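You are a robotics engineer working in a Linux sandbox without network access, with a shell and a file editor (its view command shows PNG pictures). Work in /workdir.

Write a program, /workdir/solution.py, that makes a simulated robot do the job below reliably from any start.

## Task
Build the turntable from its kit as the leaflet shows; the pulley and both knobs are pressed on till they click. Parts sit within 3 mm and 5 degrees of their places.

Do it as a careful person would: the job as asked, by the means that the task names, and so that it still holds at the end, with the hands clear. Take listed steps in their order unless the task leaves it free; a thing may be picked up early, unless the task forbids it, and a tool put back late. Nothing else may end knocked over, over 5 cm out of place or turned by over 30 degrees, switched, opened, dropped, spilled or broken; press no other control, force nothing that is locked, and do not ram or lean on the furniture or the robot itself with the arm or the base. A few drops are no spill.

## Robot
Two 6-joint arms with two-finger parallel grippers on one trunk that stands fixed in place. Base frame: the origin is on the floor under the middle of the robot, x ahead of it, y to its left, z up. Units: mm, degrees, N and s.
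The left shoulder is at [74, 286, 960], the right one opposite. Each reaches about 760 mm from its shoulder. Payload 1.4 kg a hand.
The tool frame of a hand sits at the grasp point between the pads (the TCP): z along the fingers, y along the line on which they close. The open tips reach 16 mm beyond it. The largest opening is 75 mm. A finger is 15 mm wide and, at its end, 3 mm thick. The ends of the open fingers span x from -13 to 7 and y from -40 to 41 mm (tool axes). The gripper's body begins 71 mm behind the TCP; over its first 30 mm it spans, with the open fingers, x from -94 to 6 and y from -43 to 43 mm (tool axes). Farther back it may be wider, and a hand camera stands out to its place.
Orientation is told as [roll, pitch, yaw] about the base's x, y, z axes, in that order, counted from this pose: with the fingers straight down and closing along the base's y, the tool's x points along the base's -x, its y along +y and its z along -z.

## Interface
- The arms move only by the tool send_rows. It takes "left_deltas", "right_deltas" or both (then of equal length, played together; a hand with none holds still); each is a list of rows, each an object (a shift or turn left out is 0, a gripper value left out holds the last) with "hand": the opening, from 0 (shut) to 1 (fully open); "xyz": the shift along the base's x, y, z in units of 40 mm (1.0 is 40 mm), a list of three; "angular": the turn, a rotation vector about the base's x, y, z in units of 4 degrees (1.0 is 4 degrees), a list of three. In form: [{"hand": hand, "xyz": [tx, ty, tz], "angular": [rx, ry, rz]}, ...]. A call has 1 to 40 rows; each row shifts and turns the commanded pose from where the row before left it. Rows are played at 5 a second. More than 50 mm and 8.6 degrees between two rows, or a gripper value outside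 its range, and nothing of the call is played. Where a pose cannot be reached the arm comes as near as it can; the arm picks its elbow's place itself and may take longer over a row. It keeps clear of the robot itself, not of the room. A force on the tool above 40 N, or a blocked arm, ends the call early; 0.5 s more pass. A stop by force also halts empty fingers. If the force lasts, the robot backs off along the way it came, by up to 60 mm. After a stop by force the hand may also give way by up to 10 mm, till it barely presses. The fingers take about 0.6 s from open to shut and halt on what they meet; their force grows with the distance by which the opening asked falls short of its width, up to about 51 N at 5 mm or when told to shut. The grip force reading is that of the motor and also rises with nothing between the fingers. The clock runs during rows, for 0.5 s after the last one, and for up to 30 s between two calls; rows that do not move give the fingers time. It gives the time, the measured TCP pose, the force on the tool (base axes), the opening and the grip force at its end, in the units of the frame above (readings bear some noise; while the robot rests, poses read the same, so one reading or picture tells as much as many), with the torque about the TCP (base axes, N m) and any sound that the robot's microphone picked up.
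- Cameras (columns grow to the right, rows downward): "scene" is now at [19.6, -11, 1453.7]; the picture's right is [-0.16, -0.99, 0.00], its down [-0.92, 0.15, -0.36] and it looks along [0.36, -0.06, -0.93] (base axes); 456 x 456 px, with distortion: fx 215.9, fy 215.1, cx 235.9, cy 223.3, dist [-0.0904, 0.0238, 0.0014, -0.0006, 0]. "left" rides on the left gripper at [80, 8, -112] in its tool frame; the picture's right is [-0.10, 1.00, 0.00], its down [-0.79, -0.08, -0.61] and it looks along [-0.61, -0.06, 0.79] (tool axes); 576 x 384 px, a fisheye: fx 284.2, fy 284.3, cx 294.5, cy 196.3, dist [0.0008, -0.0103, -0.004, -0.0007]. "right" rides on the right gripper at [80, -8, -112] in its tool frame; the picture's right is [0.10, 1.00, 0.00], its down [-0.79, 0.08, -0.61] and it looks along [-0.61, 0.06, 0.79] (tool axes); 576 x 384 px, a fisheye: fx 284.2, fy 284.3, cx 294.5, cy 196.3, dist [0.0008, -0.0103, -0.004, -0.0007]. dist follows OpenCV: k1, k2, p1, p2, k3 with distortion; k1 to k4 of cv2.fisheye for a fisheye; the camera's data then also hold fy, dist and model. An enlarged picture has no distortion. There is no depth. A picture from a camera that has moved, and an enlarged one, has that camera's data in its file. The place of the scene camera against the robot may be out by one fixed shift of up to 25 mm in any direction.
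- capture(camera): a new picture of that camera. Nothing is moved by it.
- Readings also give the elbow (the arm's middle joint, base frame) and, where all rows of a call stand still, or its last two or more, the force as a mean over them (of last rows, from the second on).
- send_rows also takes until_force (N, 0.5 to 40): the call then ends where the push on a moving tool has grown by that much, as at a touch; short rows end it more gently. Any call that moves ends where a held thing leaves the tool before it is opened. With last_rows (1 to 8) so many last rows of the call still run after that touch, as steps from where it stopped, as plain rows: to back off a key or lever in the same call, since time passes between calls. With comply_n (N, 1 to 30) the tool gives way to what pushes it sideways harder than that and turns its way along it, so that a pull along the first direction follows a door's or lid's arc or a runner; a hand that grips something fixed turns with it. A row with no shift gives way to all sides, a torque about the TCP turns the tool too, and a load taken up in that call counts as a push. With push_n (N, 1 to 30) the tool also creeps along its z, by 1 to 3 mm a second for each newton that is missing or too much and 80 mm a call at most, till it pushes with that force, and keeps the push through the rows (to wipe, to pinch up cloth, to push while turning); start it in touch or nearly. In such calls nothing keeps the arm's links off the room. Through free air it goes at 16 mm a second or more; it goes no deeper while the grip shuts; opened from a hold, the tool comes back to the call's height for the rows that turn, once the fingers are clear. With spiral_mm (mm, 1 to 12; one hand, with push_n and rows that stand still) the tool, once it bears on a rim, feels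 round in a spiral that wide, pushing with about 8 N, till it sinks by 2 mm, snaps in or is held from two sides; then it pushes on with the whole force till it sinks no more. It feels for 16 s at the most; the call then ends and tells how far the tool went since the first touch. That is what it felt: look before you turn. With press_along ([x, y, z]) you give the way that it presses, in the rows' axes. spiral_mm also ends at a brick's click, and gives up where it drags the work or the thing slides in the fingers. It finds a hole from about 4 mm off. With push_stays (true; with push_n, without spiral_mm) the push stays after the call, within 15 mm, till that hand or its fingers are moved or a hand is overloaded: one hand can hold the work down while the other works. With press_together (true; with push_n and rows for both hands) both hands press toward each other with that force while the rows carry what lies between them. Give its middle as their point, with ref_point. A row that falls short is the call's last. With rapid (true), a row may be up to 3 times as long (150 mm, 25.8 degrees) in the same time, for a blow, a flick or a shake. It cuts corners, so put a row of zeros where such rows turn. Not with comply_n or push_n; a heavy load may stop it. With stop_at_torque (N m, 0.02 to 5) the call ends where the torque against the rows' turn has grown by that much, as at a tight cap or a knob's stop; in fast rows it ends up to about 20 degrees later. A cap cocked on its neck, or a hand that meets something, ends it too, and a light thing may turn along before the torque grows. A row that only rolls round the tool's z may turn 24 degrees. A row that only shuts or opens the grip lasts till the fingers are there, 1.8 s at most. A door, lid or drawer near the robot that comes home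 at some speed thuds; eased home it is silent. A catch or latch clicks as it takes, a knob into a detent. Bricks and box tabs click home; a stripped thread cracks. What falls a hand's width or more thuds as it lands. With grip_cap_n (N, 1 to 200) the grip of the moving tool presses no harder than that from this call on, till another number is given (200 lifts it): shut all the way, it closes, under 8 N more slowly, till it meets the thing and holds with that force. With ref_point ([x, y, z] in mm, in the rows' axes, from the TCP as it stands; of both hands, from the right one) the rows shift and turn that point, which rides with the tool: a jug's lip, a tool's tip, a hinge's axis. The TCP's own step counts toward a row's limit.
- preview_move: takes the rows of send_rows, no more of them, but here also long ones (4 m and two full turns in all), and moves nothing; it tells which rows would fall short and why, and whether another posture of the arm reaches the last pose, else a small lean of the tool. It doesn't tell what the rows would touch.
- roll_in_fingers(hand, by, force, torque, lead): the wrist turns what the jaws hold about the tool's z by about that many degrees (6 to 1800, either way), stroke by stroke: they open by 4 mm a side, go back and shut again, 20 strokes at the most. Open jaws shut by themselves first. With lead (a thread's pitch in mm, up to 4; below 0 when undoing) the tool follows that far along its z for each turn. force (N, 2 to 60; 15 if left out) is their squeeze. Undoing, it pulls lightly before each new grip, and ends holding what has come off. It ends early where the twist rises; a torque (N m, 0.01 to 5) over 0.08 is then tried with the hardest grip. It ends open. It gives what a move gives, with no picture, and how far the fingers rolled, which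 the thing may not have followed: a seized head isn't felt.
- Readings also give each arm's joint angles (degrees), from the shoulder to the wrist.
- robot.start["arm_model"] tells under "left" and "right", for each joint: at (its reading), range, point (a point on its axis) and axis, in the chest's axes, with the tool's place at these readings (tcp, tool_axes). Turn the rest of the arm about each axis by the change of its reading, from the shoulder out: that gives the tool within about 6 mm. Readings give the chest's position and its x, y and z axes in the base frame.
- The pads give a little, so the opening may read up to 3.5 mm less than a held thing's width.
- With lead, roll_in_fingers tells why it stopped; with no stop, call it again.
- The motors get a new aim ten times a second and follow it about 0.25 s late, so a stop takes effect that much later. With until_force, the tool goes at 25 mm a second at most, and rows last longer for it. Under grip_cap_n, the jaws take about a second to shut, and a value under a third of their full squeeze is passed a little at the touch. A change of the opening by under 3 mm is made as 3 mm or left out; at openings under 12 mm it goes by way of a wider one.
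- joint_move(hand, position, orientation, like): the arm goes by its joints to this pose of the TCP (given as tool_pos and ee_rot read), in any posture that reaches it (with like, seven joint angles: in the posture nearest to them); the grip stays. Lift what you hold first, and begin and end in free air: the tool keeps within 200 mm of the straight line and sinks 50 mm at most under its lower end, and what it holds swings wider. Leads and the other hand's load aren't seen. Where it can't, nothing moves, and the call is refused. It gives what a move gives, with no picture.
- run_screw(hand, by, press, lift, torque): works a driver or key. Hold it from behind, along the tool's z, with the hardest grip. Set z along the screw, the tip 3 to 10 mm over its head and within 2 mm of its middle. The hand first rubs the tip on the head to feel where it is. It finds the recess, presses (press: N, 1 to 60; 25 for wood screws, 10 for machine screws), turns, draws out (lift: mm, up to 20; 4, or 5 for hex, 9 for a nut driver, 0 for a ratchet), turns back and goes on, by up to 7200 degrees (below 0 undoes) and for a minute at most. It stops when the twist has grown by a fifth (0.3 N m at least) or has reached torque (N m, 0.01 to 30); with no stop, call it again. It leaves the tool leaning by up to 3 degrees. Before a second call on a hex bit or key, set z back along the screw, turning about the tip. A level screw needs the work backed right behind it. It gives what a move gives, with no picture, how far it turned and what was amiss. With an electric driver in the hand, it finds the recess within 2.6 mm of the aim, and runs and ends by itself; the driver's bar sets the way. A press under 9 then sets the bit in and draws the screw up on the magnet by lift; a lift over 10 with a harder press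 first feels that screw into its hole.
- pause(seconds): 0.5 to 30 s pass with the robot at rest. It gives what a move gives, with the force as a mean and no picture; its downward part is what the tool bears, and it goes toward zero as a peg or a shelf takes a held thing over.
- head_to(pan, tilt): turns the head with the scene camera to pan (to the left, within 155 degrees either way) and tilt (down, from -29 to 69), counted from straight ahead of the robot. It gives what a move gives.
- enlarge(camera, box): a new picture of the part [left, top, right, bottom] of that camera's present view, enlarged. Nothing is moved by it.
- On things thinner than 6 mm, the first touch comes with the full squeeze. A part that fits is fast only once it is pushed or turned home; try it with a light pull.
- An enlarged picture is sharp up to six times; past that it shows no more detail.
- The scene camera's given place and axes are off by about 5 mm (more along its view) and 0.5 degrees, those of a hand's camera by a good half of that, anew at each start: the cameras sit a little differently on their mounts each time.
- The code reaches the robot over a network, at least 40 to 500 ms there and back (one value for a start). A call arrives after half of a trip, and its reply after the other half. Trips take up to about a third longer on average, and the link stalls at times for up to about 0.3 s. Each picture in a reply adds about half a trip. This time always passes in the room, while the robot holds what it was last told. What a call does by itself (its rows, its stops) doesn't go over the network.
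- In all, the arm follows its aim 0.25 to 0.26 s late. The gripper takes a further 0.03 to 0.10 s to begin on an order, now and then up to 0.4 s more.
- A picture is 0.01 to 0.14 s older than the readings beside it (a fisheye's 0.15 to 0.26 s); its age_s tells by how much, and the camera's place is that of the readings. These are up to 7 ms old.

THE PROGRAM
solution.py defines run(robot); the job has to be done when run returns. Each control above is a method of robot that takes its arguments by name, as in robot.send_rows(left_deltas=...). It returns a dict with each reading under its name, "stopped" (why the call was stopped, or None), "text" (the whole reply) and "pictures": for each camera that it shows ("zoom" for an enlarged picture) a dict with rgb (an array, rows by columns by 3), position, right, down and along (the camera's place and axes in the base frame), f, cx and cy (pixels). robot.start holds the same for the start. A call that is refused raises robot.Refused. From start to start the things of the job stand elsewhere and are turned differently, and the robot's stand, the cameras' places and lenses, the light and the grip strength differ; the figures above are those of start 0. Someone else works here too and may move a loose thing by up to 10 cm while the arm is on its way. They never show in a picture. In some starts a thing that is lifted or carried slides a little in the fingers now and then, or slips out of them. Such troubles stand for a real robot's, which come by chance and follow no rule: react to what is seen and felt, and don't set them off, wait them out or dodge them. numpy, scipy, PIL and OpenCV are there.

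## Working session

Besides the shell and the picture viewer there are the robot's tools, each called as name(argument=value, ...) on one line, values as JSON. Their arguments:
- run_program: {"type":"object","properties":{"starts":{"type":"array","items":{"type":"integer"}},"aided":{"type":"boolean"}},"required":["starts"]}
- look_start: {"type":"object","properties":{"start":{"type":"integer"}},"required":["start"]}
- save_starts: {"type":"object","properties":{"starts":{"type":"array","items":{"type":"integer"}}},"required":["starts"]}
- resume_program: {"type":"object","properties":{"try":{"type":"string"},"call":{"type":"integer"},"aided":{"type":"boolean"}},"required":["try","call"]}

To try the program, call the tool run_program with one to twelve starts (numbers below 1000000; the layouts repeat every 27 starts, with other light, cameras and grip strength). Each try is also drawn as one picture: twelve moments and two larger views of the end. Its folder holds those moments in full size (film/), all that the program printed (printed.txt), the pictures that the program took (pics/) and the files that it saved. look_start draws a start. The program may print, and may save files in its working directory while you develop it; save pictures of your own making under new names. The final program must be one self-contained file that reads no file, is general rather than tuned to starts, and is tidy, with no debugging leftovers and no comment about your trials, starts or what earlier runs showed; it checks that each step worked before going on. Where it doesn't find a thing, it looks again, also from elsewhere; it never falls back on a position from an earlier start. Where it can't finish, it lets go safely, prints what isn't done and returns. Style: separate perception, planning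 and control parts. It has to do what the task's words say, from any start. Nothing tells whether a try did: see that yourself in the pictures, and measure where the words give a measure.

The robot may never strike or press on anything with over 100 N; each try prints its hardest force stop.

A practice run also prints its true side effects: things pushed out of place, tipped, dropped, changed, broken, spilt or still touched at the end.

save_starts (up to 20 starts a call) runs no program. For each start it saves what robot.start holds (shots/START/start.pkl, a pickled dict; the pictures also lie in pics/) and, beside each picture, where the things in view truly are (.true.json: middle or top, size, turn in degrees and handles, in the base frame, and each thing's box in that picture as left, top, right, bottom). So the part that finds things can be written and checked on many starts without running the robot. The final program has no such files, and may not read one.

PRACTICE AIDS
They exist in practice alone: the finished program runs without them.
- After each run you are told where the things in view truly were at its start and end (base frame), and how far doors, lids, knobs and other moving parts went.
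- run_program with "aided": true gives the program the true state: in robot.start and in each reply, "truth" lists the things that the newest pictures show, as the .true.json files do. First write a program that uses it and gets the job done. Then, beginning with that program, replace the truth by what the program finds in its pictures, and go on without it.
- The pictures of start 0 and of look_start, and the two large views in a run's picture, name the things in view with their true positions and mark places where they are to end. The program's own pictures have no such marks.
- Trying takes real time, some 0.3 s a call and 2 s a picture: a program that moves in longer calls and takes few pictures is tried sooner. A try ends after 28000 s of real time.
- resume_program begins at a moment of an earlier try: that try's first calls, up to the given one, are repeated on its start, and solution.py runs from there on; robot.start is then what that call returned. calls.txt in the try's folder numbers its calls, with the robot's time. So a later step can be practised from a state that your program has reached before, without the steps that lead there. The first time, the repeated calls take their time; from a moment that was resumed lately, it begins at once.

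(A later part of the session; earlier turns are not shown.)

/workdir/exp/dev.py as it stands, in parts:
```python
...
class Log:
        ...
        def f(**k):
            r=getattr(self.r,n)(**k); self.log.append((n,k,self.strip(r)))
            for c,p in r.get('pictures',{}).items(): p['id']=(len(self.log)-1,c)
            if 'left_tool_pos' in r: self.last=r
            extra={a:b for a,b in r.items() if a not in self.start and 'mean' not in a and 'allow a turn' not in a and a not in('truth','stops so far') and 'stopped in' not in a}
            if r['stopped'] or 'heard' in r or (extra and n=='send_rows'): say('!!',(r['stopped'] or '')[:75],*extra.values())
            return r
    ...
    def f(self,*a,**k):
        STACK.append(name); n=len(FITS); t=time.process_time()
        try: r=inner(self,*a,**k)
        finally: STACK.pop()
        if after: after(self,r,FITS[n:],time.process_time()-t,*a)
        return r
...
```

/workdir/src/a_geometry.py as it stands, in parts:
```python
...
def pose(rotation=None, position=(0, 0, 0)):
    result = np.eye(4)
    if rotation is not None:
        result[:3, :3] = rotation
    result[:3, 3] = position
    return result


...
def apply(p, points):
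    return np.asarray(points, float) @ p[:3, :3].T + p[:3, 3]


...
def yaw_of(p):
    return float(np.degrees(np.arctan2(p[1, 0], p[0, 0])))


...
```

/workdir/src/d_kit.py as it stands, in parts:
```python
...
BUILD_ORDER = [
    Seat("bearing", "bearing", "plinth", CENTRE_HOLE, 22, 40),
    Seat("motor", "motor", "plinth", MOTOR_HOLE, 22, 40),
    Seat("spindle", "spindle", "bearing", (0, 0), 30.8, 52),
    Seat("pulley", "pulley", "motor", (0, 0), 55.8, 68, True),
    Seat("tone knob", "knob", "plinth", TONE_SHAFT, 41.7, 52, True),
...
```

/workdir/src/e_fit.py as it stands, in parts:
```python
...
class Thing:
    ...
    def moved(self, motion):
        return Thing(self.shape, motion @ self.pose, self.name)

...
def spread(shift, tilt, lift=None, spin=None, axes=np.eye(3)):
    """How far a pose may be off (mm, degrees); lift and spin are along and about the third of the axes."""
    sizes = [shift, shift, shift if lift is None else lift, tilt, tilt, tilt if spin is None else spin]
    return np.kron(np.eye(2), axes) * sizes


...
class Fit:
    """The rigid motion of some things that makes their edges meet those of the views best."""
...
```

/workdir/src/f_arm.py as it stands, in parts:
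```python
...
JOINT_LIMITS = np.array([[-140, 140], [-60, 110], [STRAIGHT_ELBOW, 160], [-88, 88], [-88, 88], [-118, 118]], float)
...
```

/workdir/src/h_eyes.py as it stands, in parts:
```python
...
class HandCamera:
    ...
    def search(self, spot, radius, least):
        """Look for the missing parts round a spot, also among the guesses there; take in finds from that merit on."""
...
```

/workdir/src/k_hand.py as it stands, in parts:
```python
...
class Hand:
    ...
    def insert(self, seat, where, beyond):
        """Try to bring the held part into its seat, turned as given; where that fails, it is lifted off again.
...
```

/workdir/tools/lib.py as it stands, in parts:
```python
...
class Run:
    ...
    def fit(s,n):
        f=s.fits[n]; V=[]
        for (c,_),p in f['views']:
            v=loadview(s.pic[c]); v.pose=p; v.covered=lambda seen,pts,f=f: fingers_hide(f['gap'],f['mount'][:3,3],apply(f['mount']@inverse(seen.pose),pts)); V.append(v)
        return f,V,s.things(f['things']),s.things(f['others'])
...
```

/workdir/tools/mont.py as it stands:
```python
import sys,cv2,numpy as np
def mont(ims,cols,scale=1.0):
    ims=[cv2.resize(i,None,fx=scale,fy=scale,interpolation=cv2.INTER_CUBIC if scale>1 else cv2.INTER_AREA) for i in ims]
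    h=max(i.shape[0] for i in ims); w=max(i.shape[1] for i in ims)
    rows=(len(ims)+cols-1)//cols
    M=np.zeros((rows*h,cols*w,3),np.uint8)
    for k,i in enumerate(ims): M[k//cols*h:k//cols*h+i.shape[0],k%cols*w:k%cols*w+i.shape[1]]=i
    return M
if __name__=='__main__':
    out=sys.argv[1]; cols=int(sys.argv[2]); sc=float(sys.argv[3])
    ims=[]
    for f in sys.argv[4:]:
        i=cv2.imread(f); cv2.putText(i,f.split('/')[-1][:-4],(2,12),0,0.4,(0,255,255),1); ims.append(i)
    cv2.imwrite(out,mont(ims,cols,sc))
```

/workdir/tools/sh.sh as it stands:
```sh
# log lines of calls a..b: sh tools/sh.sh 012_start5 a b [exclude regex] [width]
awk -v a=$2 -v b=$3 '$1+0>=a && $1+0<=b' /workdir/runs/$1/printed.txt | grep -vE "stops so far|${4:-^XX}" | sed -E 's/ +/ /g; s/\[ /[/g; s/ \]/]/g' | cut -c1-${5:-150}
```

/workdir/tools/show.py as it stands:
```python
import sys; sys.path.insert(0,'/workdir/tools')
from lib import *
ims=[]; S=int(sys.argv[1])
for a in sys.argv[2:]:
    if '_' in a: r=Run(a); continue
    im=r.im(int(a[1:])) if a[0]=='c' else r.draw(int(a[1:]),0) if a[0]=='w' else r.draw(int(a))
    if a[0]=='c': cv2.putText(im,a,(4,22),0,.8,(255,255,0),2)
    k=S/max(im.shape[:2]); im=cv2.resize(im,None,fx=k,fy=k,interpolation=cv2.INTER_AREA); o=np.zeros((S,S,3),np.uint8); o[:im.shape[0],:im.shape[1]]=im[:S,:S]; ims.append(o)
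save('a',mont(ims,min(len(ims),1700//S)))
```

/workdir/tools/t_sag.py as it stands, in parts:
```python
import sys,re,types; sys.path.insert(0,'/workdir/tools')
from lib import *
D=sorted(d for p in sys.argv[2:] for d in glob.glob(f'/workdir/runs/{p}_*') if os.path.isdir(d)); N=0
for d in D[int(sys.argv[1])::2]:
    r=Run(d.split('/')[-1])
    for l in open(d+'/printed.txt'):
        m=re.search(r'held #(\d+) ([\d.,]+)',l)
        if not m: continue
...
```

```bash
cd /workdir && sh tools/sh.sh 026_start119 630 680 'loc|seat|next' 150 | cut -c1-150 | head -24; echo; sh tools/sh.sh 027_start83 179 260 'loc|seat|next' 150 | head -34;  sed -n '/def _table/,/^def /p' src/i_plan.py | head -64
```

```text
 630 902 held #1106 0.65,0.65/489 [1.2 0.2 22.8] ax[-5.3 0.] at [42.1 -107.8 96.2] t0.4
 630 902 lined [-0.3 0.1 -2.3] [-0.2 0.3 0.1] 4
 633 905 held #1110 0.64,0.64/488 [1.2 0.3 22.8] ax[-5.2 -0.1] at [42.3 -107.9 90.4] t0.2
 633 905 lower to 16.5 at [-0.1 0. 16.4] [-0.2 -0. 0.2] F [0.8 0.4 0.] 
 634 908 lower to 9.5 at [0.4 -0.8 10.9] [-0.1 -0.1 0.2] F [0.3 0.4 0.3] 
 635 909 lower to 2.5 at [-1.3 -0.5 5.8] [-0.1 0.3 0.3] F [0.2 0.6 2.7] 
 636 911 lower to -4.5 at [-0. -0.3 1.1] [-0. -0.2 0.3] F [-0.3 -1.1 4.9] 
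 638 911 held #1114 0.63,0.63/492 [2.3 0.2 22.3] ax[-9.8 0.1] at [41.6 -107.9 76.9] t4.4
 639 915 press 4 F [2.7 0.3 6.9] over [2.4 0.7 3.6] at [1.4 0.1 1.3] 
 641 915 held #1118 0.63,0.64/501 [3.6 0.1 21.5] ax[-15.4 0.5] at [42.3 -108.4 75.8] t5.7
 643 920 RETRY tone arm
 646 922 held #1122 0.61,0.61/504 [3.7 0.1 21.4] ax[-15.8 0.6] at [41.6 -109.5 106.8] t0.9
 650 924 held #1127 0.66,0.66/505 [3.8 0.1 21.2] ax[-15.9 0.6] at [40.7 -108.2 98.4] t0.4
 653 926 held #1131 0.65,0.65/504 [3.8 0. 21.2] ax[-15.8 0.7] at [42.5 -107.8 98.1] t0.1
 653 926 lined [-0.5 0.3 -0.4] [0. -0.1 0.1] 4
 656 929 held #1135 0.67,0.67/504 [3.8 0.1 21.2] ax[-15.7 0.6] at [43.2 -107.7 91.9] t0.2
 656 929 lower to 16.5 at [0.2 0.4 17.9] [0.1 -0.2 0.2] F [0. 0.3 -1.3] 
 657 932 lower to 10.4 at [0.4 -0.1 11.9] [0.1 -0.2 0.2] F [-1.3 -0.1 -0.2] 
 658 933 lower to 3.0 at [-2.3 -0.7 4.5] [-0.1 0.4 0.] F [-0.2 -0.7 2.9] 
 659 935 lower to -4.5 at [-0.1 -0.2 0.1] [-0.1 -0. 0.1] F [0.8 0. 5.5] 
 661 935 held #1139 0.62,0.62/499 [5. -0. 20.6] ax[-20.7 0.9] at [41.6 -107.7 75.6] t5.0
 663 940 RETRY tone arm
 666 942 held #1143 0.66,0.66/500 [4.8 0.1 20.6] ax[-21. 0.4] at [43. -108.2 106.8] t0.4
 670 945 held #1148 0.67,0.67/499 [4.8 0.1 20.7] ax[-21.2 0.3] at [42.3 -108.5 100.] t0.4

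 179 258 held #180 0.71,0.71/495 [5.1 0.1 19.6] ax[-25.5 0.1] at [42. -107.3 91.8] t0.1
 179 258 lower to 16.5 at [-0.4 0.9 17.8] [0.1 0.1 -0.2] F [-0.5 -0.6 -0.7] 
 180 264 fork at [-2.3 0.2 9.4] [0.1 0.2 -0.1] F [0.1 0.3 2.1]
 181 265 lower to 4.7 at [-1.7 0.7 7.7] [0.1 0. 0.1] F [1.1 0.6 3.3] 
 182 267 lower to 0.1 at [0. 1. 4.9] [0.2 -0.3 0.2] F [1. 0.9 4.3] 
 184 267 held #184 0.73,0.74,0.74/496 [5.8 0. 19.2] ax[-28.7 0.3] at [41.2 -107. 79.4] t2.9
 185 271 press 4 F [1.9 -0.3 4.9] over [3.9 1.4 5.3] at [0.3 0.6 1.4] 
 187 271 held #189 0.73,0.73,0.73,0.73/502 [6.5 -0. 18.7] ax[-34.2 0.7] at [42.6 -107.9 76.] t5.1
 189 276 RETRY tone arm
 192 278 held #195 0.71,0.70,0.70,0.70/505 [6.6 -0. 18.7] ax[-34. 0.7] at [41.9 -107.9 106.7] t0.3
 192 278 BIAS -1.2
 196 281 held #202 0.73,0.73,0.73,0.73/506 [6.6 0.1 18.6] ax[-34.1 0.5] at [42.1 -108.1 101.8] t0.4
 199 283 held #208 0.75,0.75,0.75,0.75/506 [6.6 0. 18.6] ax[-34. 0.7] at [42.7 -108.3 98.6] t0.2
 199 283 lined [-0.4 -0. 0.1] [-0.2 0. -0.] 4
 202 286 held #214 0.75,0.74,0.75,0.74/506 [6.5 -0.1 18.7] ax[-34.1 0.8] at [42.6 -108. 91.] t0.3
 202 286 lower to 16.5 at [-0.4 0.2 17.] [-0.3 0.1 -0.1] F [-0.7 -1.1 0.1] 
 203 293 fork at [-0.2 0.5 8.8] [-0.2 0. -0.2] F [0.8 0.6 2.5]
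 204 294 lower to 2.1 at [1.3 1. 5.4] [-0.1 -0.3 -0.1] F [-0.8 -0.4 3.7] 
 205 296 lower to -4.5 at [2.7 0.1 2.1] [-0.3 -0.8 -0.2] F [-0.6 -0.9 6.5] 
 207 296 held #220 0.30,0.65,0.72/517 [7.6 0. 17.8] ax[-40.3 0.8] at [44.2 -107.6 77.1] t5.1
 209 301 RETRY tone arm
 212 303 held #225 0.75,0.74,0.76,0.74/526 [7.7 0.2 17.6] ax[-40.8 0.6] at [41.7 -108. 104.5] t0.9
 212 303 BIAS -1.2
 216 306 held #232 0.74,0.73,0.74,0.73/526 [7.7 0.1 17.7] ax[-40.9 0.7] at [43.2 -107.3 100.1] t0.1
 219 308 held #238 0.76,0.74,0.75,0.73/525 [7.7 0.1 17.7] ax[-40.7 0.7] at [41.5 -108. 96.7] t0.4
 219 308 lined [-0.6 -0.1 -1.8] [-0.3 0.2 0.3] 4
 222 311 held #244 0.73,0.72,0.73,0.72/525 [7.6 0.1 17.6] ax[-40.7 0.8] at [42.4 -106.7 92.6] t0.3
 222 311 lower to 16.5 at [0.3 1.2 18.6] [-0.2 -0.2 -0.1] F [-1.1 1.2 -0.7] 
 225 314 held #250 0.74,0.73,0.74,0.73/526 [7.6 0. 17.8] ax[-40.6 0.9] at [41.3 -108.4 85.6] t0.4
 225 314 lower to 13.1 at [-0.4 0.7 11.6] [-0.3 -0.1 -0.2] F [0.8 0.7 -0.4] 
 226 320 fork at [0.1 -0.3 9.8] [-0.1 -0.3 -0.2] F [1.5 2. 3.7]
 227 321 lower to 5.0 at [0.2 -0. 8.8] [-0. -0.6 -0.2] F [0.9 1.8 2.9] 
 228 323 lower to 0.3 at [1.8 0.8 6.] [0.1 -0.7 -0.] F [-0.2 -0.9 4.2] 
 230 323 held #256 0.77,0.75,0.76,0.75/535 [8.1 0.1 17.2] ax[-43.7 0.7] at [42. -107. 81.5] t2.6
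    def _table(self, places, turns, grips, stroke, strict=1.0):
        hands = places[:, None, None] @ turns[None, None] @ grips.poses[None, :, None]
        shape = hands.shape[:3]
        hands, grip = hands.reshape(-1, 4, 4), np.indices(shape)[1].ravel()
        costs = np.full((len(self.models), len(hands)), np.inf)
        level = np.flatnonzero((hands[:, 2, 2] < -0.2) & (np.abs(hands[:, 2, 1]) < 0.65))
        for some in np.array_split(level, 1 + len(level) // 4000):
            costs[:, some] = [straining(model, hands[some], stroke, max(strict, LAX)) for model in self.models.values()]
            some = some[np.isfinite(costs[:, some]).any(0)]
            lean = np.degrees(np.arccos(np.minimum(-hands[some, 2, 2], 1)))
            widths = grips.widths[grip[some]]
            room = np.maximum(crowding(hands[some], widths + OPENING, self.obstacles, strict),
                              crowding(hands[some], widths, [t for t in self.obstacles if t is not TABLE], strict))
            costs[:, some] += room + (lean / 35) ** 2 + grips.costs[grip[some]] / 2
        if grips is self.grips:
            costs += self._grip_costs[:, grip] / 2
        return costs.reshape(-1, *shape).swapaxes(0, 1)

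    def _tweaked_table(self, places, poses, grip, flaws, strict):
        """The costs of poses that are tweaks of these usual grips, with the fingers barely open."""
        gaps = self.grips.widths[grip] + LEAST_OPENING
        costs = self.grips.costs[grip] + np.where(flaws < WORST_FLAW, flaws, np.inf)
        table = self._table(places, np.eye(4)[None], Grips(poses, gaps - OPENING, costs), LIFT, strict)[..., 0]
        return table + self._grip_costs[:, grip] / 2 + crowding(poses, gaps, [Thing(self.shape, np.eye(4))], LAX)

    @cached_property
    def _grip_costs(self):
        """For each hand, the cost of coming near the part itself, and of gripping it in a way that has failed."""
        room = crowding(self.grips.poses, self.grips.widths + OPENING, [Thing(self.shape, np.eye(4))])
        costs = np.array([room] * len(self.models))
        for count, leg in enumerate(self.failed, 1):
            unlike = np.linalg.norm(self.grips.poses[:, 2, :3] - leg.grip[2, :3], axis=1)
            costs[list(self.models).index(leg.side)] += count * (1 + 3 * np.exp(-(unlike / 0.3) ** 2))
        return costs

    @staticmethod
    def _cheapest(table, onward):
        return (table.min(-1) + onward[:, None, None]).min(0, initial=np.inf)

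    def _add_stops(self):
        """Also think of setting the part down on the way: upright at first, then leaning or lying too."""
        self.breadth += 1
        spots = lattice(25 - BOARD_HALF, BOARD_HALF - 25, 41.2).reshape(-1, 3)
        batches = []
        for rotation, turns, penalty, falls_upright in self._attitudes():
            places = shifted(np.array([resting(self.shape, rotation)] * len(spots)), spots)
            if not falls_upright:
                free = self._free(places)
            table = self._table(places[free], turns, self.grips, LIFT).min(-1, keepdims=True)
            batches.append((places[free], turns, penalty, table, batches[0][3] if falls_upright else table))
        for _ in range(4):
            self.stops = [(places, turns, STOP_COST + penalty + (leaving[..., 0] + self.onward).min((1, 2)))
                          for places, turns, penalty, _, leaving in batches]
            for batch, stop in zip(batches, self.stops):
                self.onward = np.minimum(self.onward, self._cheapest(batch[3], stop[2]))

    def _attitudes(self):
        """Ways to set the part down: its rotation, equal turns, a penalty, and whether it then falls upright."""
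        if self.kind in SYMMETRY:
            yaws = range(0, SYMMETRY[self.kind], 30)
            ways = [(turn(Z, yaw), self.turns, 0, False) for yaw in yaws]
        else:
            ways = [(np.eye(3), equal_turns(20), 3 * (self.kind == "spindle"), False)]
        if self.breadth > 1 and self.shape.radius < 60:
```

```bash
cd /workdir && cat > tools/t_fork.py <<'EOF'
import sys,re; sys.path.insert(0,'/workdir/tools')
from lib import *
R=[]
for d in sorted(d for p in sys.argv[1:] for d in glob.glob(f'/workdir/runs/{p}_*') if os.path.isdir(d)):
    r=Run(d.split('/')[-1]); L=open(d+'/printed.txt').read().split('\n')
    for i,l in enumerate(L):
        m=re.search(r'held #(\d+) ([\d.,]+)',l)
        if not m or r.fits[int(m[1])]['things'][0][0]!='tone arm' or 'lower to 1' not in L[i+1] or not('lower to' in L[i+2] or 'fork' in L[i+2]): continue
        n=int(m[1])+int(np.argmax([float(x) for x in m[2].split(',')])); f,V,T,O=r.fit(n); t=T[0].moved(f['motion']); rest=[o for o in O if o.name=='rest'][0]
        lag=[]
        for x in L[i+2:i+6]:
            k=re.search(r'lower to (\S+) at \[ *(\S+) +(\S+) +(\S+?) *\].*F \[ *\S+ +\S+ +(\S+?) *\]',x)
            if k and -2<float(k[1])<5: lag.append((float(k[4])-float(k[1]),float(k[5])))
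        if not lag: continue
        ft=Fit(V[:1],[rest],spread(0.8,0,0.8),[o for o in O if o is not rest]+[t],step=3,slack=1.5); p=apply(t.pose,(0,-82,8.8)); pl=[o for o in O if o.name=='plinth'][0]
        off=lambda q:((p-q.pose[:3,3])@pl.pose[:3,0])
        R.append((off(rest.moved(ft.motion)),off(rest),ft.score,ft.count,*lag[-1],d.split('/')[-1],yaw_of(pl.pose)))
for r in sorted(R): print('%5.1f %5.1f (%.2f/%3d) lag %4.1f F %4.1f %-12s %4.0f'%r,'BLOCK' if r[5]>2.2 else '     ',end='\n' if sorted(R).index(r)%2 else ' || ')
EOF
python tools/t_fork.py 020 021 023 024 025 026 027
```

```text
 -3.6  -1.9 (0.67/184) lag  4.4 F  3.4 027_start83   -90 BLOCK ||  -3.1  -2.0 (0.61/170) lag  5.7 F  4.2 027_start83   -90 BLOCK
 -2.7  -2.8 (0.68/ 62) lag  4.8 F  4.3 027_start83   -90 BLOCK ||  -2.4  -2.1 (0.66/ 70) lag  3.3 F  3.7 027_start83   -90 BLOCK
 -2.2  -2.6 (0.63/ 29) lag  4.4 F  4.9 027_start121  -87 BLOCK ||  -1.8  -0.1 (0.75/276) lag  7.1 F  2.7 026_start104  -10 BLOCK
 -1.7  -1.6 (0.74/ 91) lag  2.9 F  3.5 027_start119  -90 BLOCK ||  -1.5  -0.9 (0.59/147) lag  0.8 F -0.2 024_start90   -90      
 -1.5   0.1 (0.63/231) lag  0.4 F  0.1 026_start104  -10       ||  -1.5  -1.6 (0.57/ 77) lag -0.2 F -0.6 023_start78   -90      
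 -1.3  -1.5 (0.68/ 22) lag  0.6 F  0.4 027_start121  -87       ||  -1.1  -1.2 (0.64/ 67) lag  1.3 F  2.3 024_start83   -90 BLOCK
 -1.1  -1.1 (0.00/  0) lag -0.8 F -0.6 021_start66  -163       ||  -1.0  -1.0 (0.00/  0) lag -1.2 F  0.3 024_start93  -163      
 -1.0  -0.6 (0.53/170) lag  0.5 F -0.8 023_start72   -90       ||  -1.0  -1.1 (0.72/ 73) lag  1.3 F -0.7 024_start92   -90      
 -1.0  -1.1 (0.74/ 56) lag -0.2 F  0.1 026_start103  -90       ||  -0.9  -0.9 (0.56/ 81) lag  1.2 F  0.0 021_start56   -90      
 -0.7  -0.9 (0.68/ 94) lag  0.7 F  0.3 024_start91   -90       ||  -0.6   0.5 (0.66/236) lag  5.7 F  3.0 026_start104  -10 BLOCK
 -0.6  -0.4 (0.67/ 46) lag -1.7 F -1.1 023_start82     6       ||  -0.5   0.4 (0.67/201) lag  1.1 F  0.9 023_start77   -10      
 -0.5  -1.0 (0.84/ 45) lag  1.9 F -0.5 023_start73   -90       ||  -0.5  -0.2 (0.54/ 94) lag -0.5 F -0.5 020_start80   -90      
 -0.4  -1.2 (0.71/ 30) lag  0.6 F -0.6 024_start87   -90       ||  -0.4   0.7 (0.72/ 73) lag  3.0 F  3.4 021_start62   174 BLOCK
 -0.4  -0.9 (0.75/ 63) lag  1.4 F  0.6 025_start96   -90       ||  -0.3  -0.8 (0.73/ 52) lag  1.1 F  0.4 026_start126  -90      
 -0.3  -0.2 (0.79/ 60) lag  0.8 F -0.6 021_start65   -90       ||  -0.3  -1.0 (0.72/129) lag  0.6 F -0.5 020_start106  -90      
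 -0.2  -0.4 (0.75/ 53) lag -0.4 F  0.0 021_start67   -87       ||  -0.2   0.4 (0.67/ 37) lag  1.2 F  0.5 023_start71    84      
 -0.2  -0.8 (0.77/ 73) lag  0.9 F  0.0 026_start108  -90       ||  -0.2  -0.4 (0.57/ 94) lag  1.3 F -0.1 026_start105  -90      
 -0.2  -0.5 (0.69/ 62) lag  1.5 F  0.3 024_start86   -90       ||  -0.2   0.2 (0.60/ 99) lag  1.2 F -1.4 020_start53   -90      
 -0.1  -0.2 (0.63/ 36) lag  2.0 F  0.1 026_start121  -87       ||  -0.1  -0.8 (0.71/ 64) lag  1.6 F  0.3 023_start75   -93      
 -0.1  -0.0 (0.78/ 12) lag  1.4 F -0.4 026_start120 -163       ||  -0.0  -1.3 (0.72/ 75) lag -0.1 F  0.2 020_start79   -90      
  0.2  -0.1 (0.79/ 47) lag  0.8 F -0.1 023_start81   -90       ||   0.2   0.1 (0.68/ 43) lag  3.0 F -0.2 026_start102  -93      
  0.2  -0.4 (0.48/127) lag  0.8 F -0.1 021_start61   178       ||   0.2  -0.2 (0.67/ 69) lag  2.6 F -0.2 024_start94   -87      
  0.3   0.3 (0.62/ 52) lag  0.9 F -0.1 020_start55     6       ||   0.4   0.4 (0.67/ 59) lag  0.4 F  0.6 024_start83   -90      
  0.4   0.4 (0.00/  6) lag  1.1 F -0.2 024_start85    80       ||   0.4   1.0 (0.67/100) lag  0.7 F -0.4 024_start89   174      
  0.5   0.7 (0.53/104) lag  1.2 F  0.0 026_start107  -90       ||   0.5   1.0 (0.57/161) lag  1.6 F -0.2 021_start63   -90      
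  0.6   0.1 (0.70/ 55) lag  2.2 F  0.0 026_start119  -90       ||   0.6  -0.1 (0.72/ 89) lag  0.7 F -0.5 023_start69   -90      
  0.6   0.2 (0.66/ 36) lag  0.3 F  1.2 025_start99   -90       ||   0.6   0.4 (0.72/ 75) lag  1.5 F -0.3 021_start60   -90      
  0.6   0.1 (0.84/ 46) lag -0.3 F -0.6 021_start59   -90       ||   0.7   0.7 (0.70/ 57) lag  1.3 F -0.2 023_start70   -90      
  0.7   0.2 (0.80/ 57) lag  3.3 F  2.7 026_start119  -90 BLOCK ||   0.8   0.6 (0.48/140) lag  0.6 F -0.5 024_start88   178      
  0.8   0.8 (0.00/  7) lag -0.1 F -0.5 026_start122  100       ||   0.8   0.1 (0.82/ 51) lag  0.1 F -0.8 020_start54   -90      
  0.8   0.2 (0.72/ 51) lag  1.5 F  2.9 026_start119  -90 BLOCK ||   0.8   1.0 (0.65/ 86) lag  0.8 F  0.3 021_start57  -176      
  0.9   0.0 (0.74/134) lag  0.7 F -0.2 021_start133  -90       ||   0.9   0.4 (0.68/163) lag  0.3 F -0.1 023_start74   -97      
  0.9   0.9 (0.00/  0) lag  0.7 F -0.6 024_start84  -176       ||   1.2   1.2 (0.00/  6) lag  0.9 F -0.5 026_start95   100      
  1.2   0.6 (0.62/ 57) lag  4.6 F  4.4 026_start126  -90 BLOCK ||   1.4   0.5 (0.73/ 58) lag  0.7 F -0.3 025_start100  -90      
  1.4   0.9 (0.66/ 50) lag  2.4 F  3.4 025_start99   -90 BLOCK ||   1.6   1.7 (0.67/ 61) lag  0.3 F  0.7 027_start126  -90      
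```

```bash
cd /workdir && sh tools/sh.sh 027_start104 118 165 'next' 150 | head -36; sh tools/sh.sh 026_start104 543 560 'next' 150 | head -14;  sh tools/sh.sh 027_start85 208 226 'xxx' 150 | head -14
```

```text
 118 195 loc #125 0.61,0.61/622 [92.5 -245.9 56.4] d [-0.3 2.5 -0.7] 0.2 F [0. 0. -0.1] gap 51.8
 119 195 track True #128 0.73,0.74/794 [95.3 -240.2 0.] t0.0 free [95.4 -239.9 -0.1] t0.3
 119 195 inspect True #127 0.73,0.73,0.74/794 tone arm [95.3 -240.2 0.] t0.0
 119 195 leg tone arm right [9.6 -0. 17.5] ax[-50. 0.] lean 50 cost 5.5 b 0 0.0s
 121 198 loc #130 0.61,0.61/482 [93.4 -247.2 31.7] d [0.1 -0. -0.3] 0.1 F [1. 0.2 0.4] gap 51.8
 122 198 track True #132 0.68,0.68/802 [95. -240.1 -0.2] t0.0 free [95. -240.1 -0.1] t0.2
 124 202 loc #134 0.49,0.49/410 [93. -247.2 19.3] d [0.2 -0.2 0.1] 0.1 F [-0.2 0.4 0.9] gap 51.8
 125 202 track True #136 0.64,0.64/809 [95.2 -240.1 -0.2] t0.0 free [95.3 -239.9 -0.2] t0.3
 126 205 grip 21.3 56.8 [9.7 -0. 18.] ax[-49.9 0.]
 128 207 loc #138 0.55,0.55/468 [91.2 -247.6 40.1] d [-0.4 -1. -1.] 0.2 F [0. 0.4 -0.4] gap 21.3
 129 207 held #140 0.74,0.74/589 [9.1 -0.2 18.3] ax[-49.8 0.] at [94.4 -240.2 21.3] t0.0
 131 214 loc #142 0.57,0.57/595 [82.4 85.2 132.7] d [-0.7 -1.5 0.1] 0.5 F [1.4 0.3 0.] gap 21.3
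 133 216 loc #144 0.57,0.58/675 [82.8 85.2 126.2] d [0.1 -1.1 0.4] 0.1 F [-1. -0.7 0.3] gap 21.3
 134 216 held #146 0.73,0.74/593 [9.5 -0.3 17.7] ax[-49.8 0.6] at [86.9 91.3 107.5] t0.7
 134 216 BIAS 1.2
 135 216 seat #148 0.69/353 [87.3 93.6 74.] [-0.1 -0.1]
 137 220 loc #149 0.58,0.58/624 [81.2 88.7 117.9] d [-2.3 1.1 0.5] 0.1 F [-1.1 0. 0.] gap 21.3
 138 220 held #151 0.73,0.73/593 [9.5 -0.3 17.6] ax[-49.8 0.6] at [84.9 95. 99.2] t0.3
 140 222 loc #153 0.58,0.58/653 [83.7 88. 118.3] d [-0.5 0.3 0.2] 0.1 F [-1.7 -1.3 0.3] gap 21.3
 141 222 held #155 0.73,0.73/594 [9.6 -0.3 17.6] ax[-49.8 0.6] at [87.5 94.2 99.6] t0.1
 141 222 lined [0.2 0.6 1.1] [-0.1 -0. -0.2] 4
 143 225 loc #157 0.48,0.48/602 [88.3 91.1 116.6] d [0.3 0.3 0.6] 0.2 F [0.9 0.4 4.1] gap 21.3
 144 225 held #159 0.73,0.73/595 [9.6 -0.2 17.5] ax[-49.8 0.6] at [92.4 97.7 98.2] t1.9
 144 225 lower to 16.5 at [5.1 4.1 24.2] [1.2 -1.4 0.2] F [0.9 0.4 4.1] 
 146 230 RETRY tone arm
 148 232 loc #161 0.58,0.59/690 [84.9 86.4 123.1] d [0.8 -1.9 -1.1] 0.4 F [2.3 0.7 -0.8] gap 21.3
 149 232 held #163 0.74,0.74/596 [9.6 -0.2 17.6] ax[-49.8 0.7] at [88.8 92.6 104.5] t0.4
 149 232 BIAS 1.2
 150 232 seat #165 0.67/351 [86.9 93.4 74.] [-0.4 -0.3]
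 152 235 loc #166 0.58,0.58/675 [83.5 87.2 119.5] d [-0.1 -0.3 0.6] 0.1 F [1.8 0.6 0.1] gap 21.3
 153 235 held #168 0.73,0.74/594 [9.6 -0.3 17.6] ax[-49.8 0.6] at [87.3 93.5 100.8] t0.1
 155 238 loc #170 0.59,0.59/663 [83.5 87.1 117.7] d [-0.3 0.1 0.4] 0.1 F [0.3 -0.2 -0.8] gap 21.3
 156 238 held #172 0.73,0.73/594 [9.6 -0.3 17.5] ax[-49.8 0.6] at [87.3 93.3 99.1] t0.2
 158 240 loc #174 0.60,0.61/642 [83.8 87.3 116.1] d [0.2 -0.8 -0.2] 0.1 F [-1.3 -0.6 0.] gap 21.3
 159 240 held #176 0.73,0.73/592 [9.6 -0.4 17.6] ax[-49.8 0.7] at [87.6 93.5 97.4] t0.1
 159 240 lined [0. -1.1 -1.1] [-0.1 0.1 -0.2] 6
 543 770 loc #630 0.52,0.52/874 [82.8 85.2 132.] d [-0.5 -1. 0.8] 0.4 F [0.9 -0.7 0.] gap 21.3
 545 772 loc #632 0.51,0.51/899 [83. 87.2 126.8] d [-0.2 -0.4 -0.5] 0.0 F [1.1 1.6 0.] gap 21.3
 546 772 held #634 0.74,0.73,0.75,0.73/602 [10.1 -0.2 17.] ax[-50.1 0.7] at [86.6 92.6 108.1] t0.8
 547 772 seat #638 0.70/353 [87.8 94.5 74.] [0.4 0.8]
 549 776 loc #639 0.50,0.50/890 [83.5 90.1 118.7] d [-1.1 1.3 0.3] 0.1 F [-0.3 -0.3 0.2] gap 21.3
 550 776 held #641 0.73,0.72,0.73,0.72/602 [10.1 -0.2 17.] ax[-50.2 0.6] at [87. 95.7 100.] t0.2
 552 778 loc #645 0.51,0.51/885 [83.4 90.1 118.3] d [-0.5 0.6 -0.1] 0.1 F [-0.8 -0.4 0.6] gap 21.3
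 553 778 held #647 0.73,0.73,0.73,0.73/601 [10.1 -0.2 17.] ax[-50.1 0.8] at [86.8 95.7 99.6] t0.3
 555 781 loc #651 0.51,0.51/865 [83.5 89.1 116.4] d [-0.1 0.1 -0.1] 0.1 F [-0.5 -0.4 0.2] gap 21.3
 556 781 held #653 0.73,0.73,0.74,0.73/600 [10.1 -0.2 17.] ax[-50.1 0.8] at [86.9 94.8 97.7] t0.2
 556 781 lined [-1. 0.3 -0.8] [0. 0.2 -0.1] 6
 558 785 loc #657 0.51,0.51/813 [84.5 88.6 109.9] d [-0.3 0.1 0.2] 0.0 F [-0.1 0. -0.4] gap 21.3
 559 785 held #659 0.73,0.73,0.73,0.73/597 [10.1 -0.2 17.] ax[-50. 0.6] at [87.8 94.2 91.3] t0.4
 559 785 lower to 16.5 at [-0. -0.3 17.3] [0.3 0.3 0.3] F [-0.1 0. -0.4] 
 208 275 loc #239 0.62,0.62/617 [91.8 -233.4 20.7] d [0.3 -0.2 0.] 0.1 F [-2. -0.3 0.3] gap 52.0
 209 275 track True #241 0.57,0.57/521 [93.6 -238.1 0.7] t0.0 free [93.6 -238.1 0.7] t0.1
 210 278 grip 21.4 55.9 [8. 0. 19.9] ax[-34.9 -0.1]
 212 280 loc #243 0.61,0.61/769 [91. -232.6 41.7] d [-1.3 0.6 -1.2] 0.2 F [-0.4 0.3 -0.1] gap 21.4
 213 280 held #245 0.60,0.57,0.61,0.57/434 [7.2 -0. 20.5] ax[-34.8 -0.4] at [93. -238.1 20.7] t0.2
 213 280 next [-7.3 127.2 74.] t0.0 lean 35 True 0.0s
 215 286 loc #249 0.19,0.47/670 [-25.7 131.8 131.8] d [-11.7 6. -2.2] 1.2 F [-1.4 -0.6 -0.3] gap 21.4
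 217 288 loc #251 0.48,0.48/641 [-13.6 125. 128.1] d [-1.2 0. 0.2] 0.1 F [-1. -0.7 -0.8] gap 21.4
 218 288 held #253 0.63,0.55,0.68,0.56/436 [7.3 0.8 20.4] ax[-35.3 -1.6] at [-8.3 126.8 107.1] t1.8
 218 288 BIAS -1.2
 219 288 seat #257 0.65/338 [-8.1 129.4 74.] [-0.8 2.2]
 221 291 loc #258 0.46,0.46/644 [-18.4 126.9 116.4] d [-3.6 2. -1.] 0.5 F [1.7 0.7 0.9] gap 21.4
 222 291 held #260 0.65,0.55,0.67,0.55/437 [5.3 0.4 23.3] ax[-34.4 -0.8] at [-9.7 128.1 94.2] t1.0
 222 291 lined [-1.6 -1.3 -4.3] [-1. -0.4 -0.4] 2
```

```bash
cd /workdir && python tools/show.py 560 027_start104 c140 c143 159 026_start104 c555 c558 659;  sed -n '/BIAS/,/check tone/p' runs/027_start104/printed.txt | grep "lower\|press\|RETRY\|fork a\|check\|SETB\|lined" | grep -v File | tr -s ' ' | cut -c1-100 | tail -n +14 | head -16
```

```text
 194 283 RETRY tone arm
 207 293 lined [ 1.2 -0.1 1.4] [0.1 0.2 0. ] 6
 210 297 lower to 16.5 at [ 3.8 2.7 23.9] [ 0.9 -1. 0.2] F [-0.6 -1. 2.2] 
 213 300 lower to 16.5 at [ 5.7 4.8 23.6] [ 1.3 -1.5 0.3] F [1.9 0.7 2. ] 
 216 302 lower to 16.5 at [ 6. 5.7 23.5] [ 1.4 -1.6 0.1] F [1.7 1.5 2.3] 
 219 307 lower to 16.5 at [ 3.1 4.7 23.4] [ 1. -1.1 0.3] F [ 1.6 -0.3 1.8] 
 222 311 lower to 16.5 at [ 2.3 5.7 23.7] [ 1. -1.1 0.6] F [ 0.8 -0.1 2. ] 
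 225 316 lower to 16.5 at [ 1.7 5.4 23.7] [ 1.2 -1. 0.9] F [1.1 0.8 3.3] 
 227 320 RETRY tone arm
 240 330 lined [-0.3 1. 1.1] [-0.1 0. 0.2] 6
 243 334 lower to 16.5 at [ 0.3 -1. 17. ] [0.1 0.1 0.2] F [-2.3 -1. -0.4] 
 244 340 fork at [ 3. -0.3 12.3] [ 0.4 -1.1 -0.6] F [-1.8 -1.1 1.7]
 245 342 lower to 6.7 at [ 3. 0.3 10.7] [ 0.3 -1. -0.2] F [-2.5 -1.1 0.8] 
 248 346 press 4 F [1.1 1.3 3.8] over [5.1 3.1 7.2] at [-0.2 -1.7 -2.4] 
 251 352 press 8 F [-1.6 -0.4 5. ] over [13. 10. 20.2] at [1.7 0.4 0.6] 
 255 360 RETRY tone arm
```

View /workdir/v/a.png

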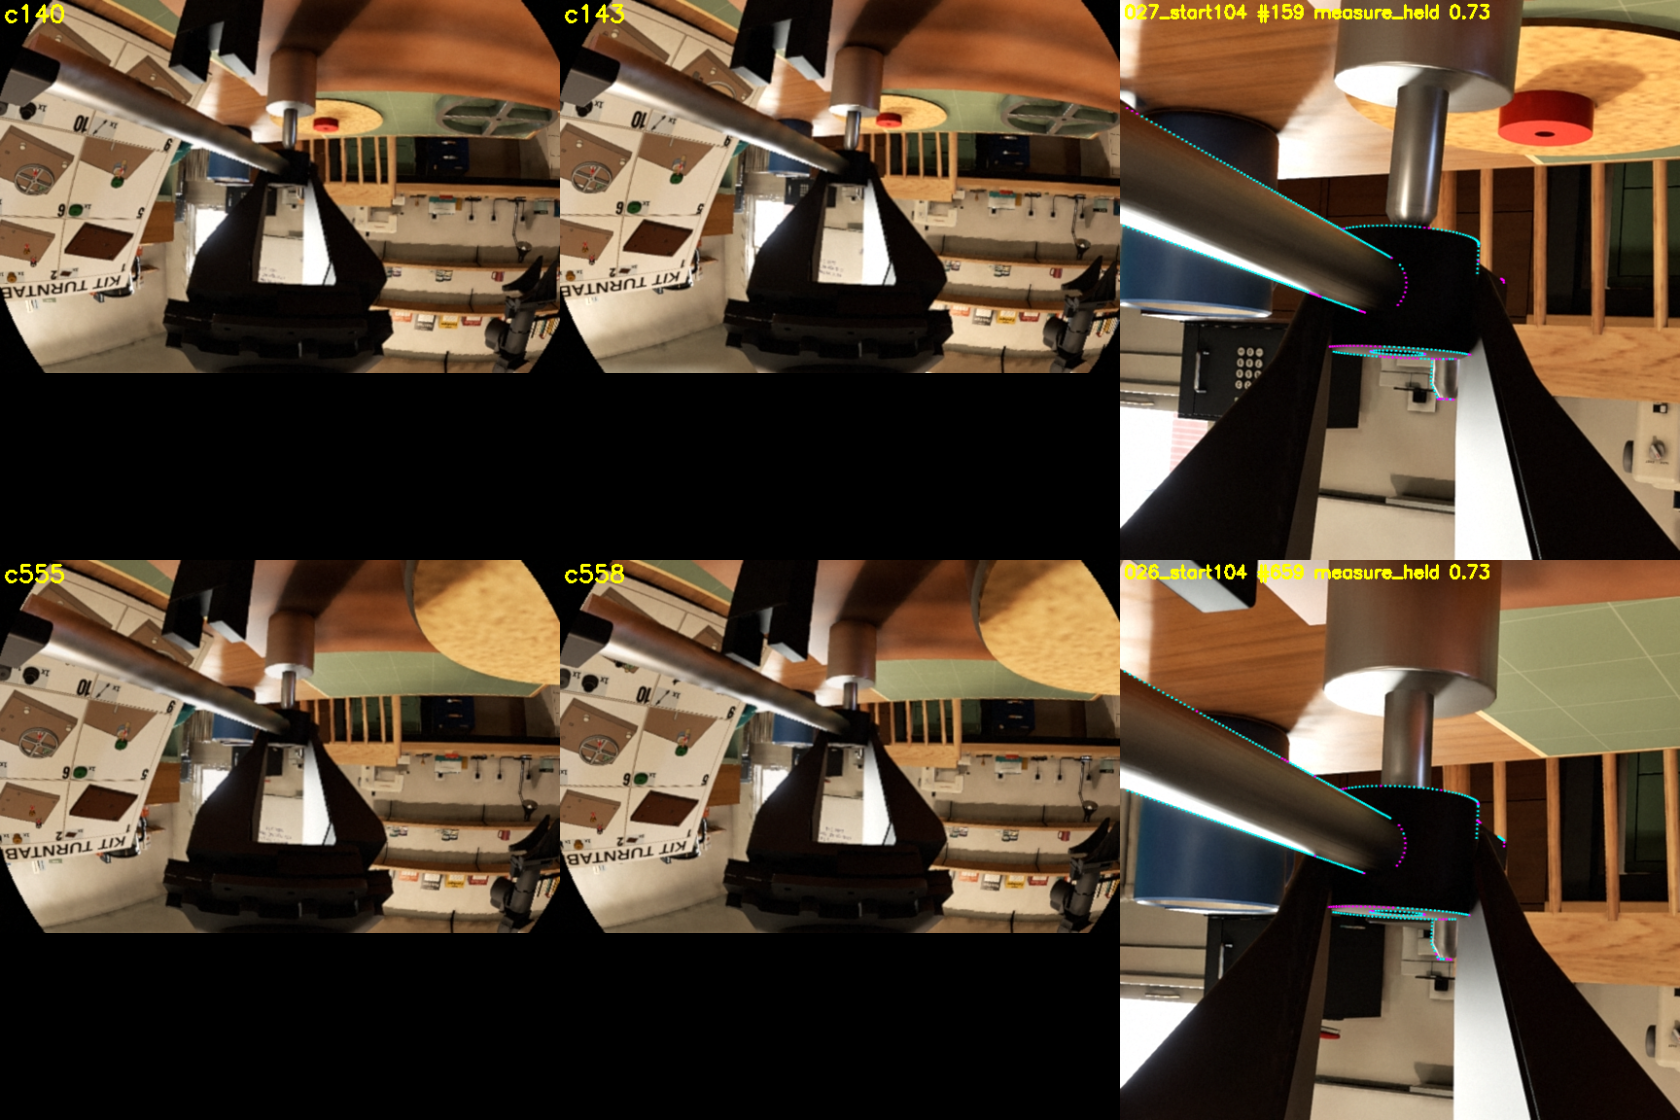

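```bash
cd /workdir && cat > /tmp/b.py <<'EOF'
import sys,re; sys.path.insert(0,'/workdir/tools')
from lib import *
from collections import defaultdict
E={s.kind:s.entry-s.home for s in BUILD_ORDER}; B=defaultdict(list); N=defaultdict(int)
for d in sorted(glob.glob('/workdir/runs/02[0-7]_*')):
    r=Run(d.split('/')[-1]); L=[l for l in open(d+'/printed.txt').read().split('\n') if ' loc ' not in l]
    for i,l in enumerate(L):
        if ' lined ' not in l or 'lower' not in L[i+2]: continue
        m=re.search(r'held #(\d+)',L[i+1])
        if not m: continue
        kind=r.fits[int(m[1])]['things'][0][0]; k=re.search(r'lower to (\S+) at \[ *(\S+) +(\S+) +(\S+?) *\].*F \[ *\S+ +\S+ +(\S+?) *\]',L[i+2]); N[kind]+=1
        if float(k[4])-float(k[1])>3.2: B[kind].append('%.1f/%.0f/%.0fN'%(float(k[4])-E[kind],np.hypot(float(k[2]),float(k[3])),float(k[5])))
for k in N: print(k,len(B[k]),'of',N[k],' '.join(B[k][-14:]))
r=Run('027_start104')
for c in (139,142,145,160,163,166,241): 
    n,k,x=r.log[c]; print(c,n,x.get('right_joint angles'),x.get('right_elbow'),x.get('right_wrist_force'),x.get('right_wrist_torque'))
print(JOINT_LIMITS.T)
EOF
python /tmp/b.py
```

```text
bearing 5 of 64 -2.1/1/2N -0.2/1/6N -1.3/1/1N -0.1/4/1N -1.2/0/-0N
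motor 7 of 63 0.5/4/3N 0.2/4/1N -2.2/1/1N -1.7/0/2N -2.1/0/-0N -1.8/0/-2N -1.6/0/0N
spindle 15 of 65 -1.9/2/-0N 0.0/0/3N 0.2/3/4N -0.5/0/6N -0.4/1/7N -0.1/0/6N -0.4/1/8N -1.0/1/-1N -0.4/1/7N -0.3/2/7N 1.1/5/3N -0.9/1/7N -0.5/0/8N -0.7/1/3N
pulley 7 of 64 0.3/5/3N -1.8/1/0N 0.6/3/4N -0.6/1/5N -0.4/2/7N 0.5/3/-2N 0.2/2/4N
knob 8 of 129 -1.2/1/12N -0.7/1/12N 0.4/1/6N 0.6/3/2N 0.6/4/4N -0.5/3/6N 0.9/2/0N 0.6/5/3N
idler 3 of 58 -2.1/2/0N -1.4/1/1N -1.9/1/0N
platter 2 of 58 -0.7/1/3N -2.2/1/-2N
mat 1 of 57 -1.8/1/-1N
rest 8 of 69 -1.4/1/6N -1.2/1/6N -2.1/1/8N -1.4/2/5N -1.3/1/10N -1.5/1/6N -1.3/2/1N -1.7/1/8N
pillar 2 of 65 -0.2/1/5N -0.7/1/2N
tone arm 5 of 78 2.2/7/4N 2.2/5/3N 2.2/6/3N 1.9/5/2N 0.2/3/2N
weight 0 of 57 
ring 0 of 59 
139 send_rows [32.3, 64.2, 0.0, 40.9, 30.2, 67.8, -19.8] [277.8, -162.1, 1075.1] [-1.7, -1.3, 0.3] [0.03, 0.02, -0.05]
142 send_rows [32.2, 64.1, 0.0, 42.6, 26.8, 67.4, -19.9] [277.9, -162.9, 1074.9] [0.9, 0.4, 4.1] [-0.01, 0.0, -0.02]
145 send_rows [32.2, 64.2, 0.0, 42.5, 26.6, 67.1, -19.9] [277.9, -162.9, 1074.9] [-0.3, 0.1, -1.0] [0.03, 0.02, 0.07]
160 send_rows [32.5, 64.4, 0.0, 41.6, 28.1, 67.3, -20.0] [277.9, -161.0, 1073.8] [1.8, 0.3, 2.9] [0.05, 0.01, 0.0]
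163 send_rows [32.4, 62.2, 0.0, 46.5, 24.8, 67.2, -20.1] [273.9, -164.0, 1083.0] [1.8, 0.3, 2.2] [0.0, -0.01, 0.0]
166 send_rows [32.4, 61.5, 0.0, 47.8, 24.2, 67.2, -20.1] [272.9, -165.0, 1086.1] [1.1, 0.2, 2.4] [0.02, 0.0, 0.0]
241 send_rows [32.1, 63.8, 0.0, 43.4, 28.3, 67.6, -20.0] [278.0, -164.0, 1076.0] [-2.3, -1.0, -0.4] [-0.02, 0.04, -0.01]
[[-140.   -60.    13.8  -88.   -88.  -118. ]
 [ 140.   110.   160.    88.    88.   118. ]]
```

```bash
cd /workdir && sed -n '/^class Router/,/def _table/p' src/i_plan.py; sed -n '/def _free/,/^def /p' src/i_plan.py
```

```text
class Router:
    """Plans how a part gets to its seat: by which hand and grip, and by way of which stops on the board.

    Tables of costs run over places of the part, hands, grips and the turns that leave the part the same.
    """

    def __init__(self, kind, goal, stroke, models, obstacles, failed=()):
        self.kind, self.stroke, self.models, self.obstacles, self.failed = kind, stroke, models, obstacles, failed
        self.shape, self.grips = SHAPES[kind], grips_for(kind)
        self.turns = equal_turns(SYMMETRY.get(kind, 10))
        self.goals = goal @ equal_turns(15)[:6 if kind == "platter" else 1]
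        self.goal_costs = np.minimum(np.arange(len(self.goals)), 1) * 4.0
        self.stops = []         # batches of places, their turns, and the cost of going on from each
        self.breadth = 0
        self.onward = self._cheapest(self._table(self.goals, self.turns, self.grips, stroke), self.goal_costs)

    def first_leg(self, part, hands, inertia):
        """How to pick the part up where it is; the inertia is the cost of turning a hand from how it is now."""
        places = np.array([part.pose] + [upended(part).pose] * (self.kind in TWO_SIDED))
        table = self._table(places, self.turns, self.grips, LIFT)
        awkward = table.min() > AWKWARD
        if awkward:
            table = self._table(places, self.turns, self.grips, LIFT, -6)
        while self._worth_more_stops((table + self.onward[..., None]).min()) and np.isfinite(table.min()):
            self._add_stops()
        grip, step = np.indices(table.shape[2:]).reshape(2, -1)
        poses, tweaks = self.turns[step] @ self.grips.poses[grip], np.zeros((len(grip), 6))
        totals = table.reshape(*table.shape[:2], -1) + self.onward[:, grip] + inertia * turning(places, poses, hands)
        rng = np.random.default_rng(0)
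        for strict in (-6, -3, -1, LAX, LAX, LAX) if awkward and np.isfinite(totals.min()) else ():
            parents = np.repeat(np.argsort(totals.min((0, 1)))[:80], 25)
            grip, step = grip[parents], step[parents]
            tweaks = tweaks[parents] + rng.normal(size=(len(parents), 6)) * rng.uniform(size=(len(parents), 1))
            poses = self.turns[step] @ self.grips.poses[grip] @ [twist(tweak * TWEAK, PINCH) for tweak in tweaks]
            totals = self._tweaked_table(places, poses, grip, (tweaks ** 2).sum(1), strict)
            totals += self.onward[:, grip] + inertia * turning(places, poses, hands)
        place, side, best = np.unravel_index(totals.argmin(), totals.shape)
        pinched = apply(self.turns[step[best]] @ self.grips.poses[grip[best]], PINCH)
        return Leg(totals.min(), list(self.models)[side], places[place], poses[best], self.grips.widths[grip[best]],
                   pinched, norm(tweaks[best]) ** 2)

    def next_place(self, side, held, width, flaw):
        """Where to take a part that is held so: its pose there, or None, and whether that is its seat.

        The more flawed the grip, the rather it goes to a stop, to be gripped anew.
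        """
        grip = Grips(inverse(held)[None], np.array([width]), np.zeros(1))
        while True:
            best = (np.inf, None, False)
            for places, turns, onward in [(self.goals, self.turns, self.goal_costs + 2 * flaw - 4)] + self.stops:
                if self.kind not in SYMMETRY:
                    turns = turns @ pose(turn(Z, 90 - np.degrees(np.arctan2(held[1, 1], held[1, 0]))))
                seat = places is self.goals
                table = self._table(places, turns, grip, self.stroke if seat else LIFT, LAX)
                totals = table[:, list(self.models).index(side), 0] + onward[:, None]
                if totals.min(initial=np.inf) < best[0]:
                    place, step = np.unravel_index(totals.argmin(), totals.shape)
                    best = (totals.min(), places[place] @ turns[step], seat)
            if not self._worth_more_stops(best[0]):
                return best[1:]
            self._add_stops()

    def _worth_more_stops(self, cost):
        return cost > 10 + 12 * self.breadth and self.breadth < 2

    def _table(self, places, turns, grips, stroke, strict=1.0):
    def _free(self, places):
        """Which places leave room round the part, well within the board."""
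        hulls = self.shape.hull @ places[0, :3, :3].T + places[:, None, :3, 3]
        free = (np.abs(hulls[..., :2]) < BOARD_HALF - 6).all((1, 2))
        others = [thing for thing in self.obstacles if thing is not TABLE]
        for rows, _, distance in distances(hulls, np.full(hulls.shape[1], 14), others):
            free[rows[distance < 14]] = False
        return free


def eased(count):
```

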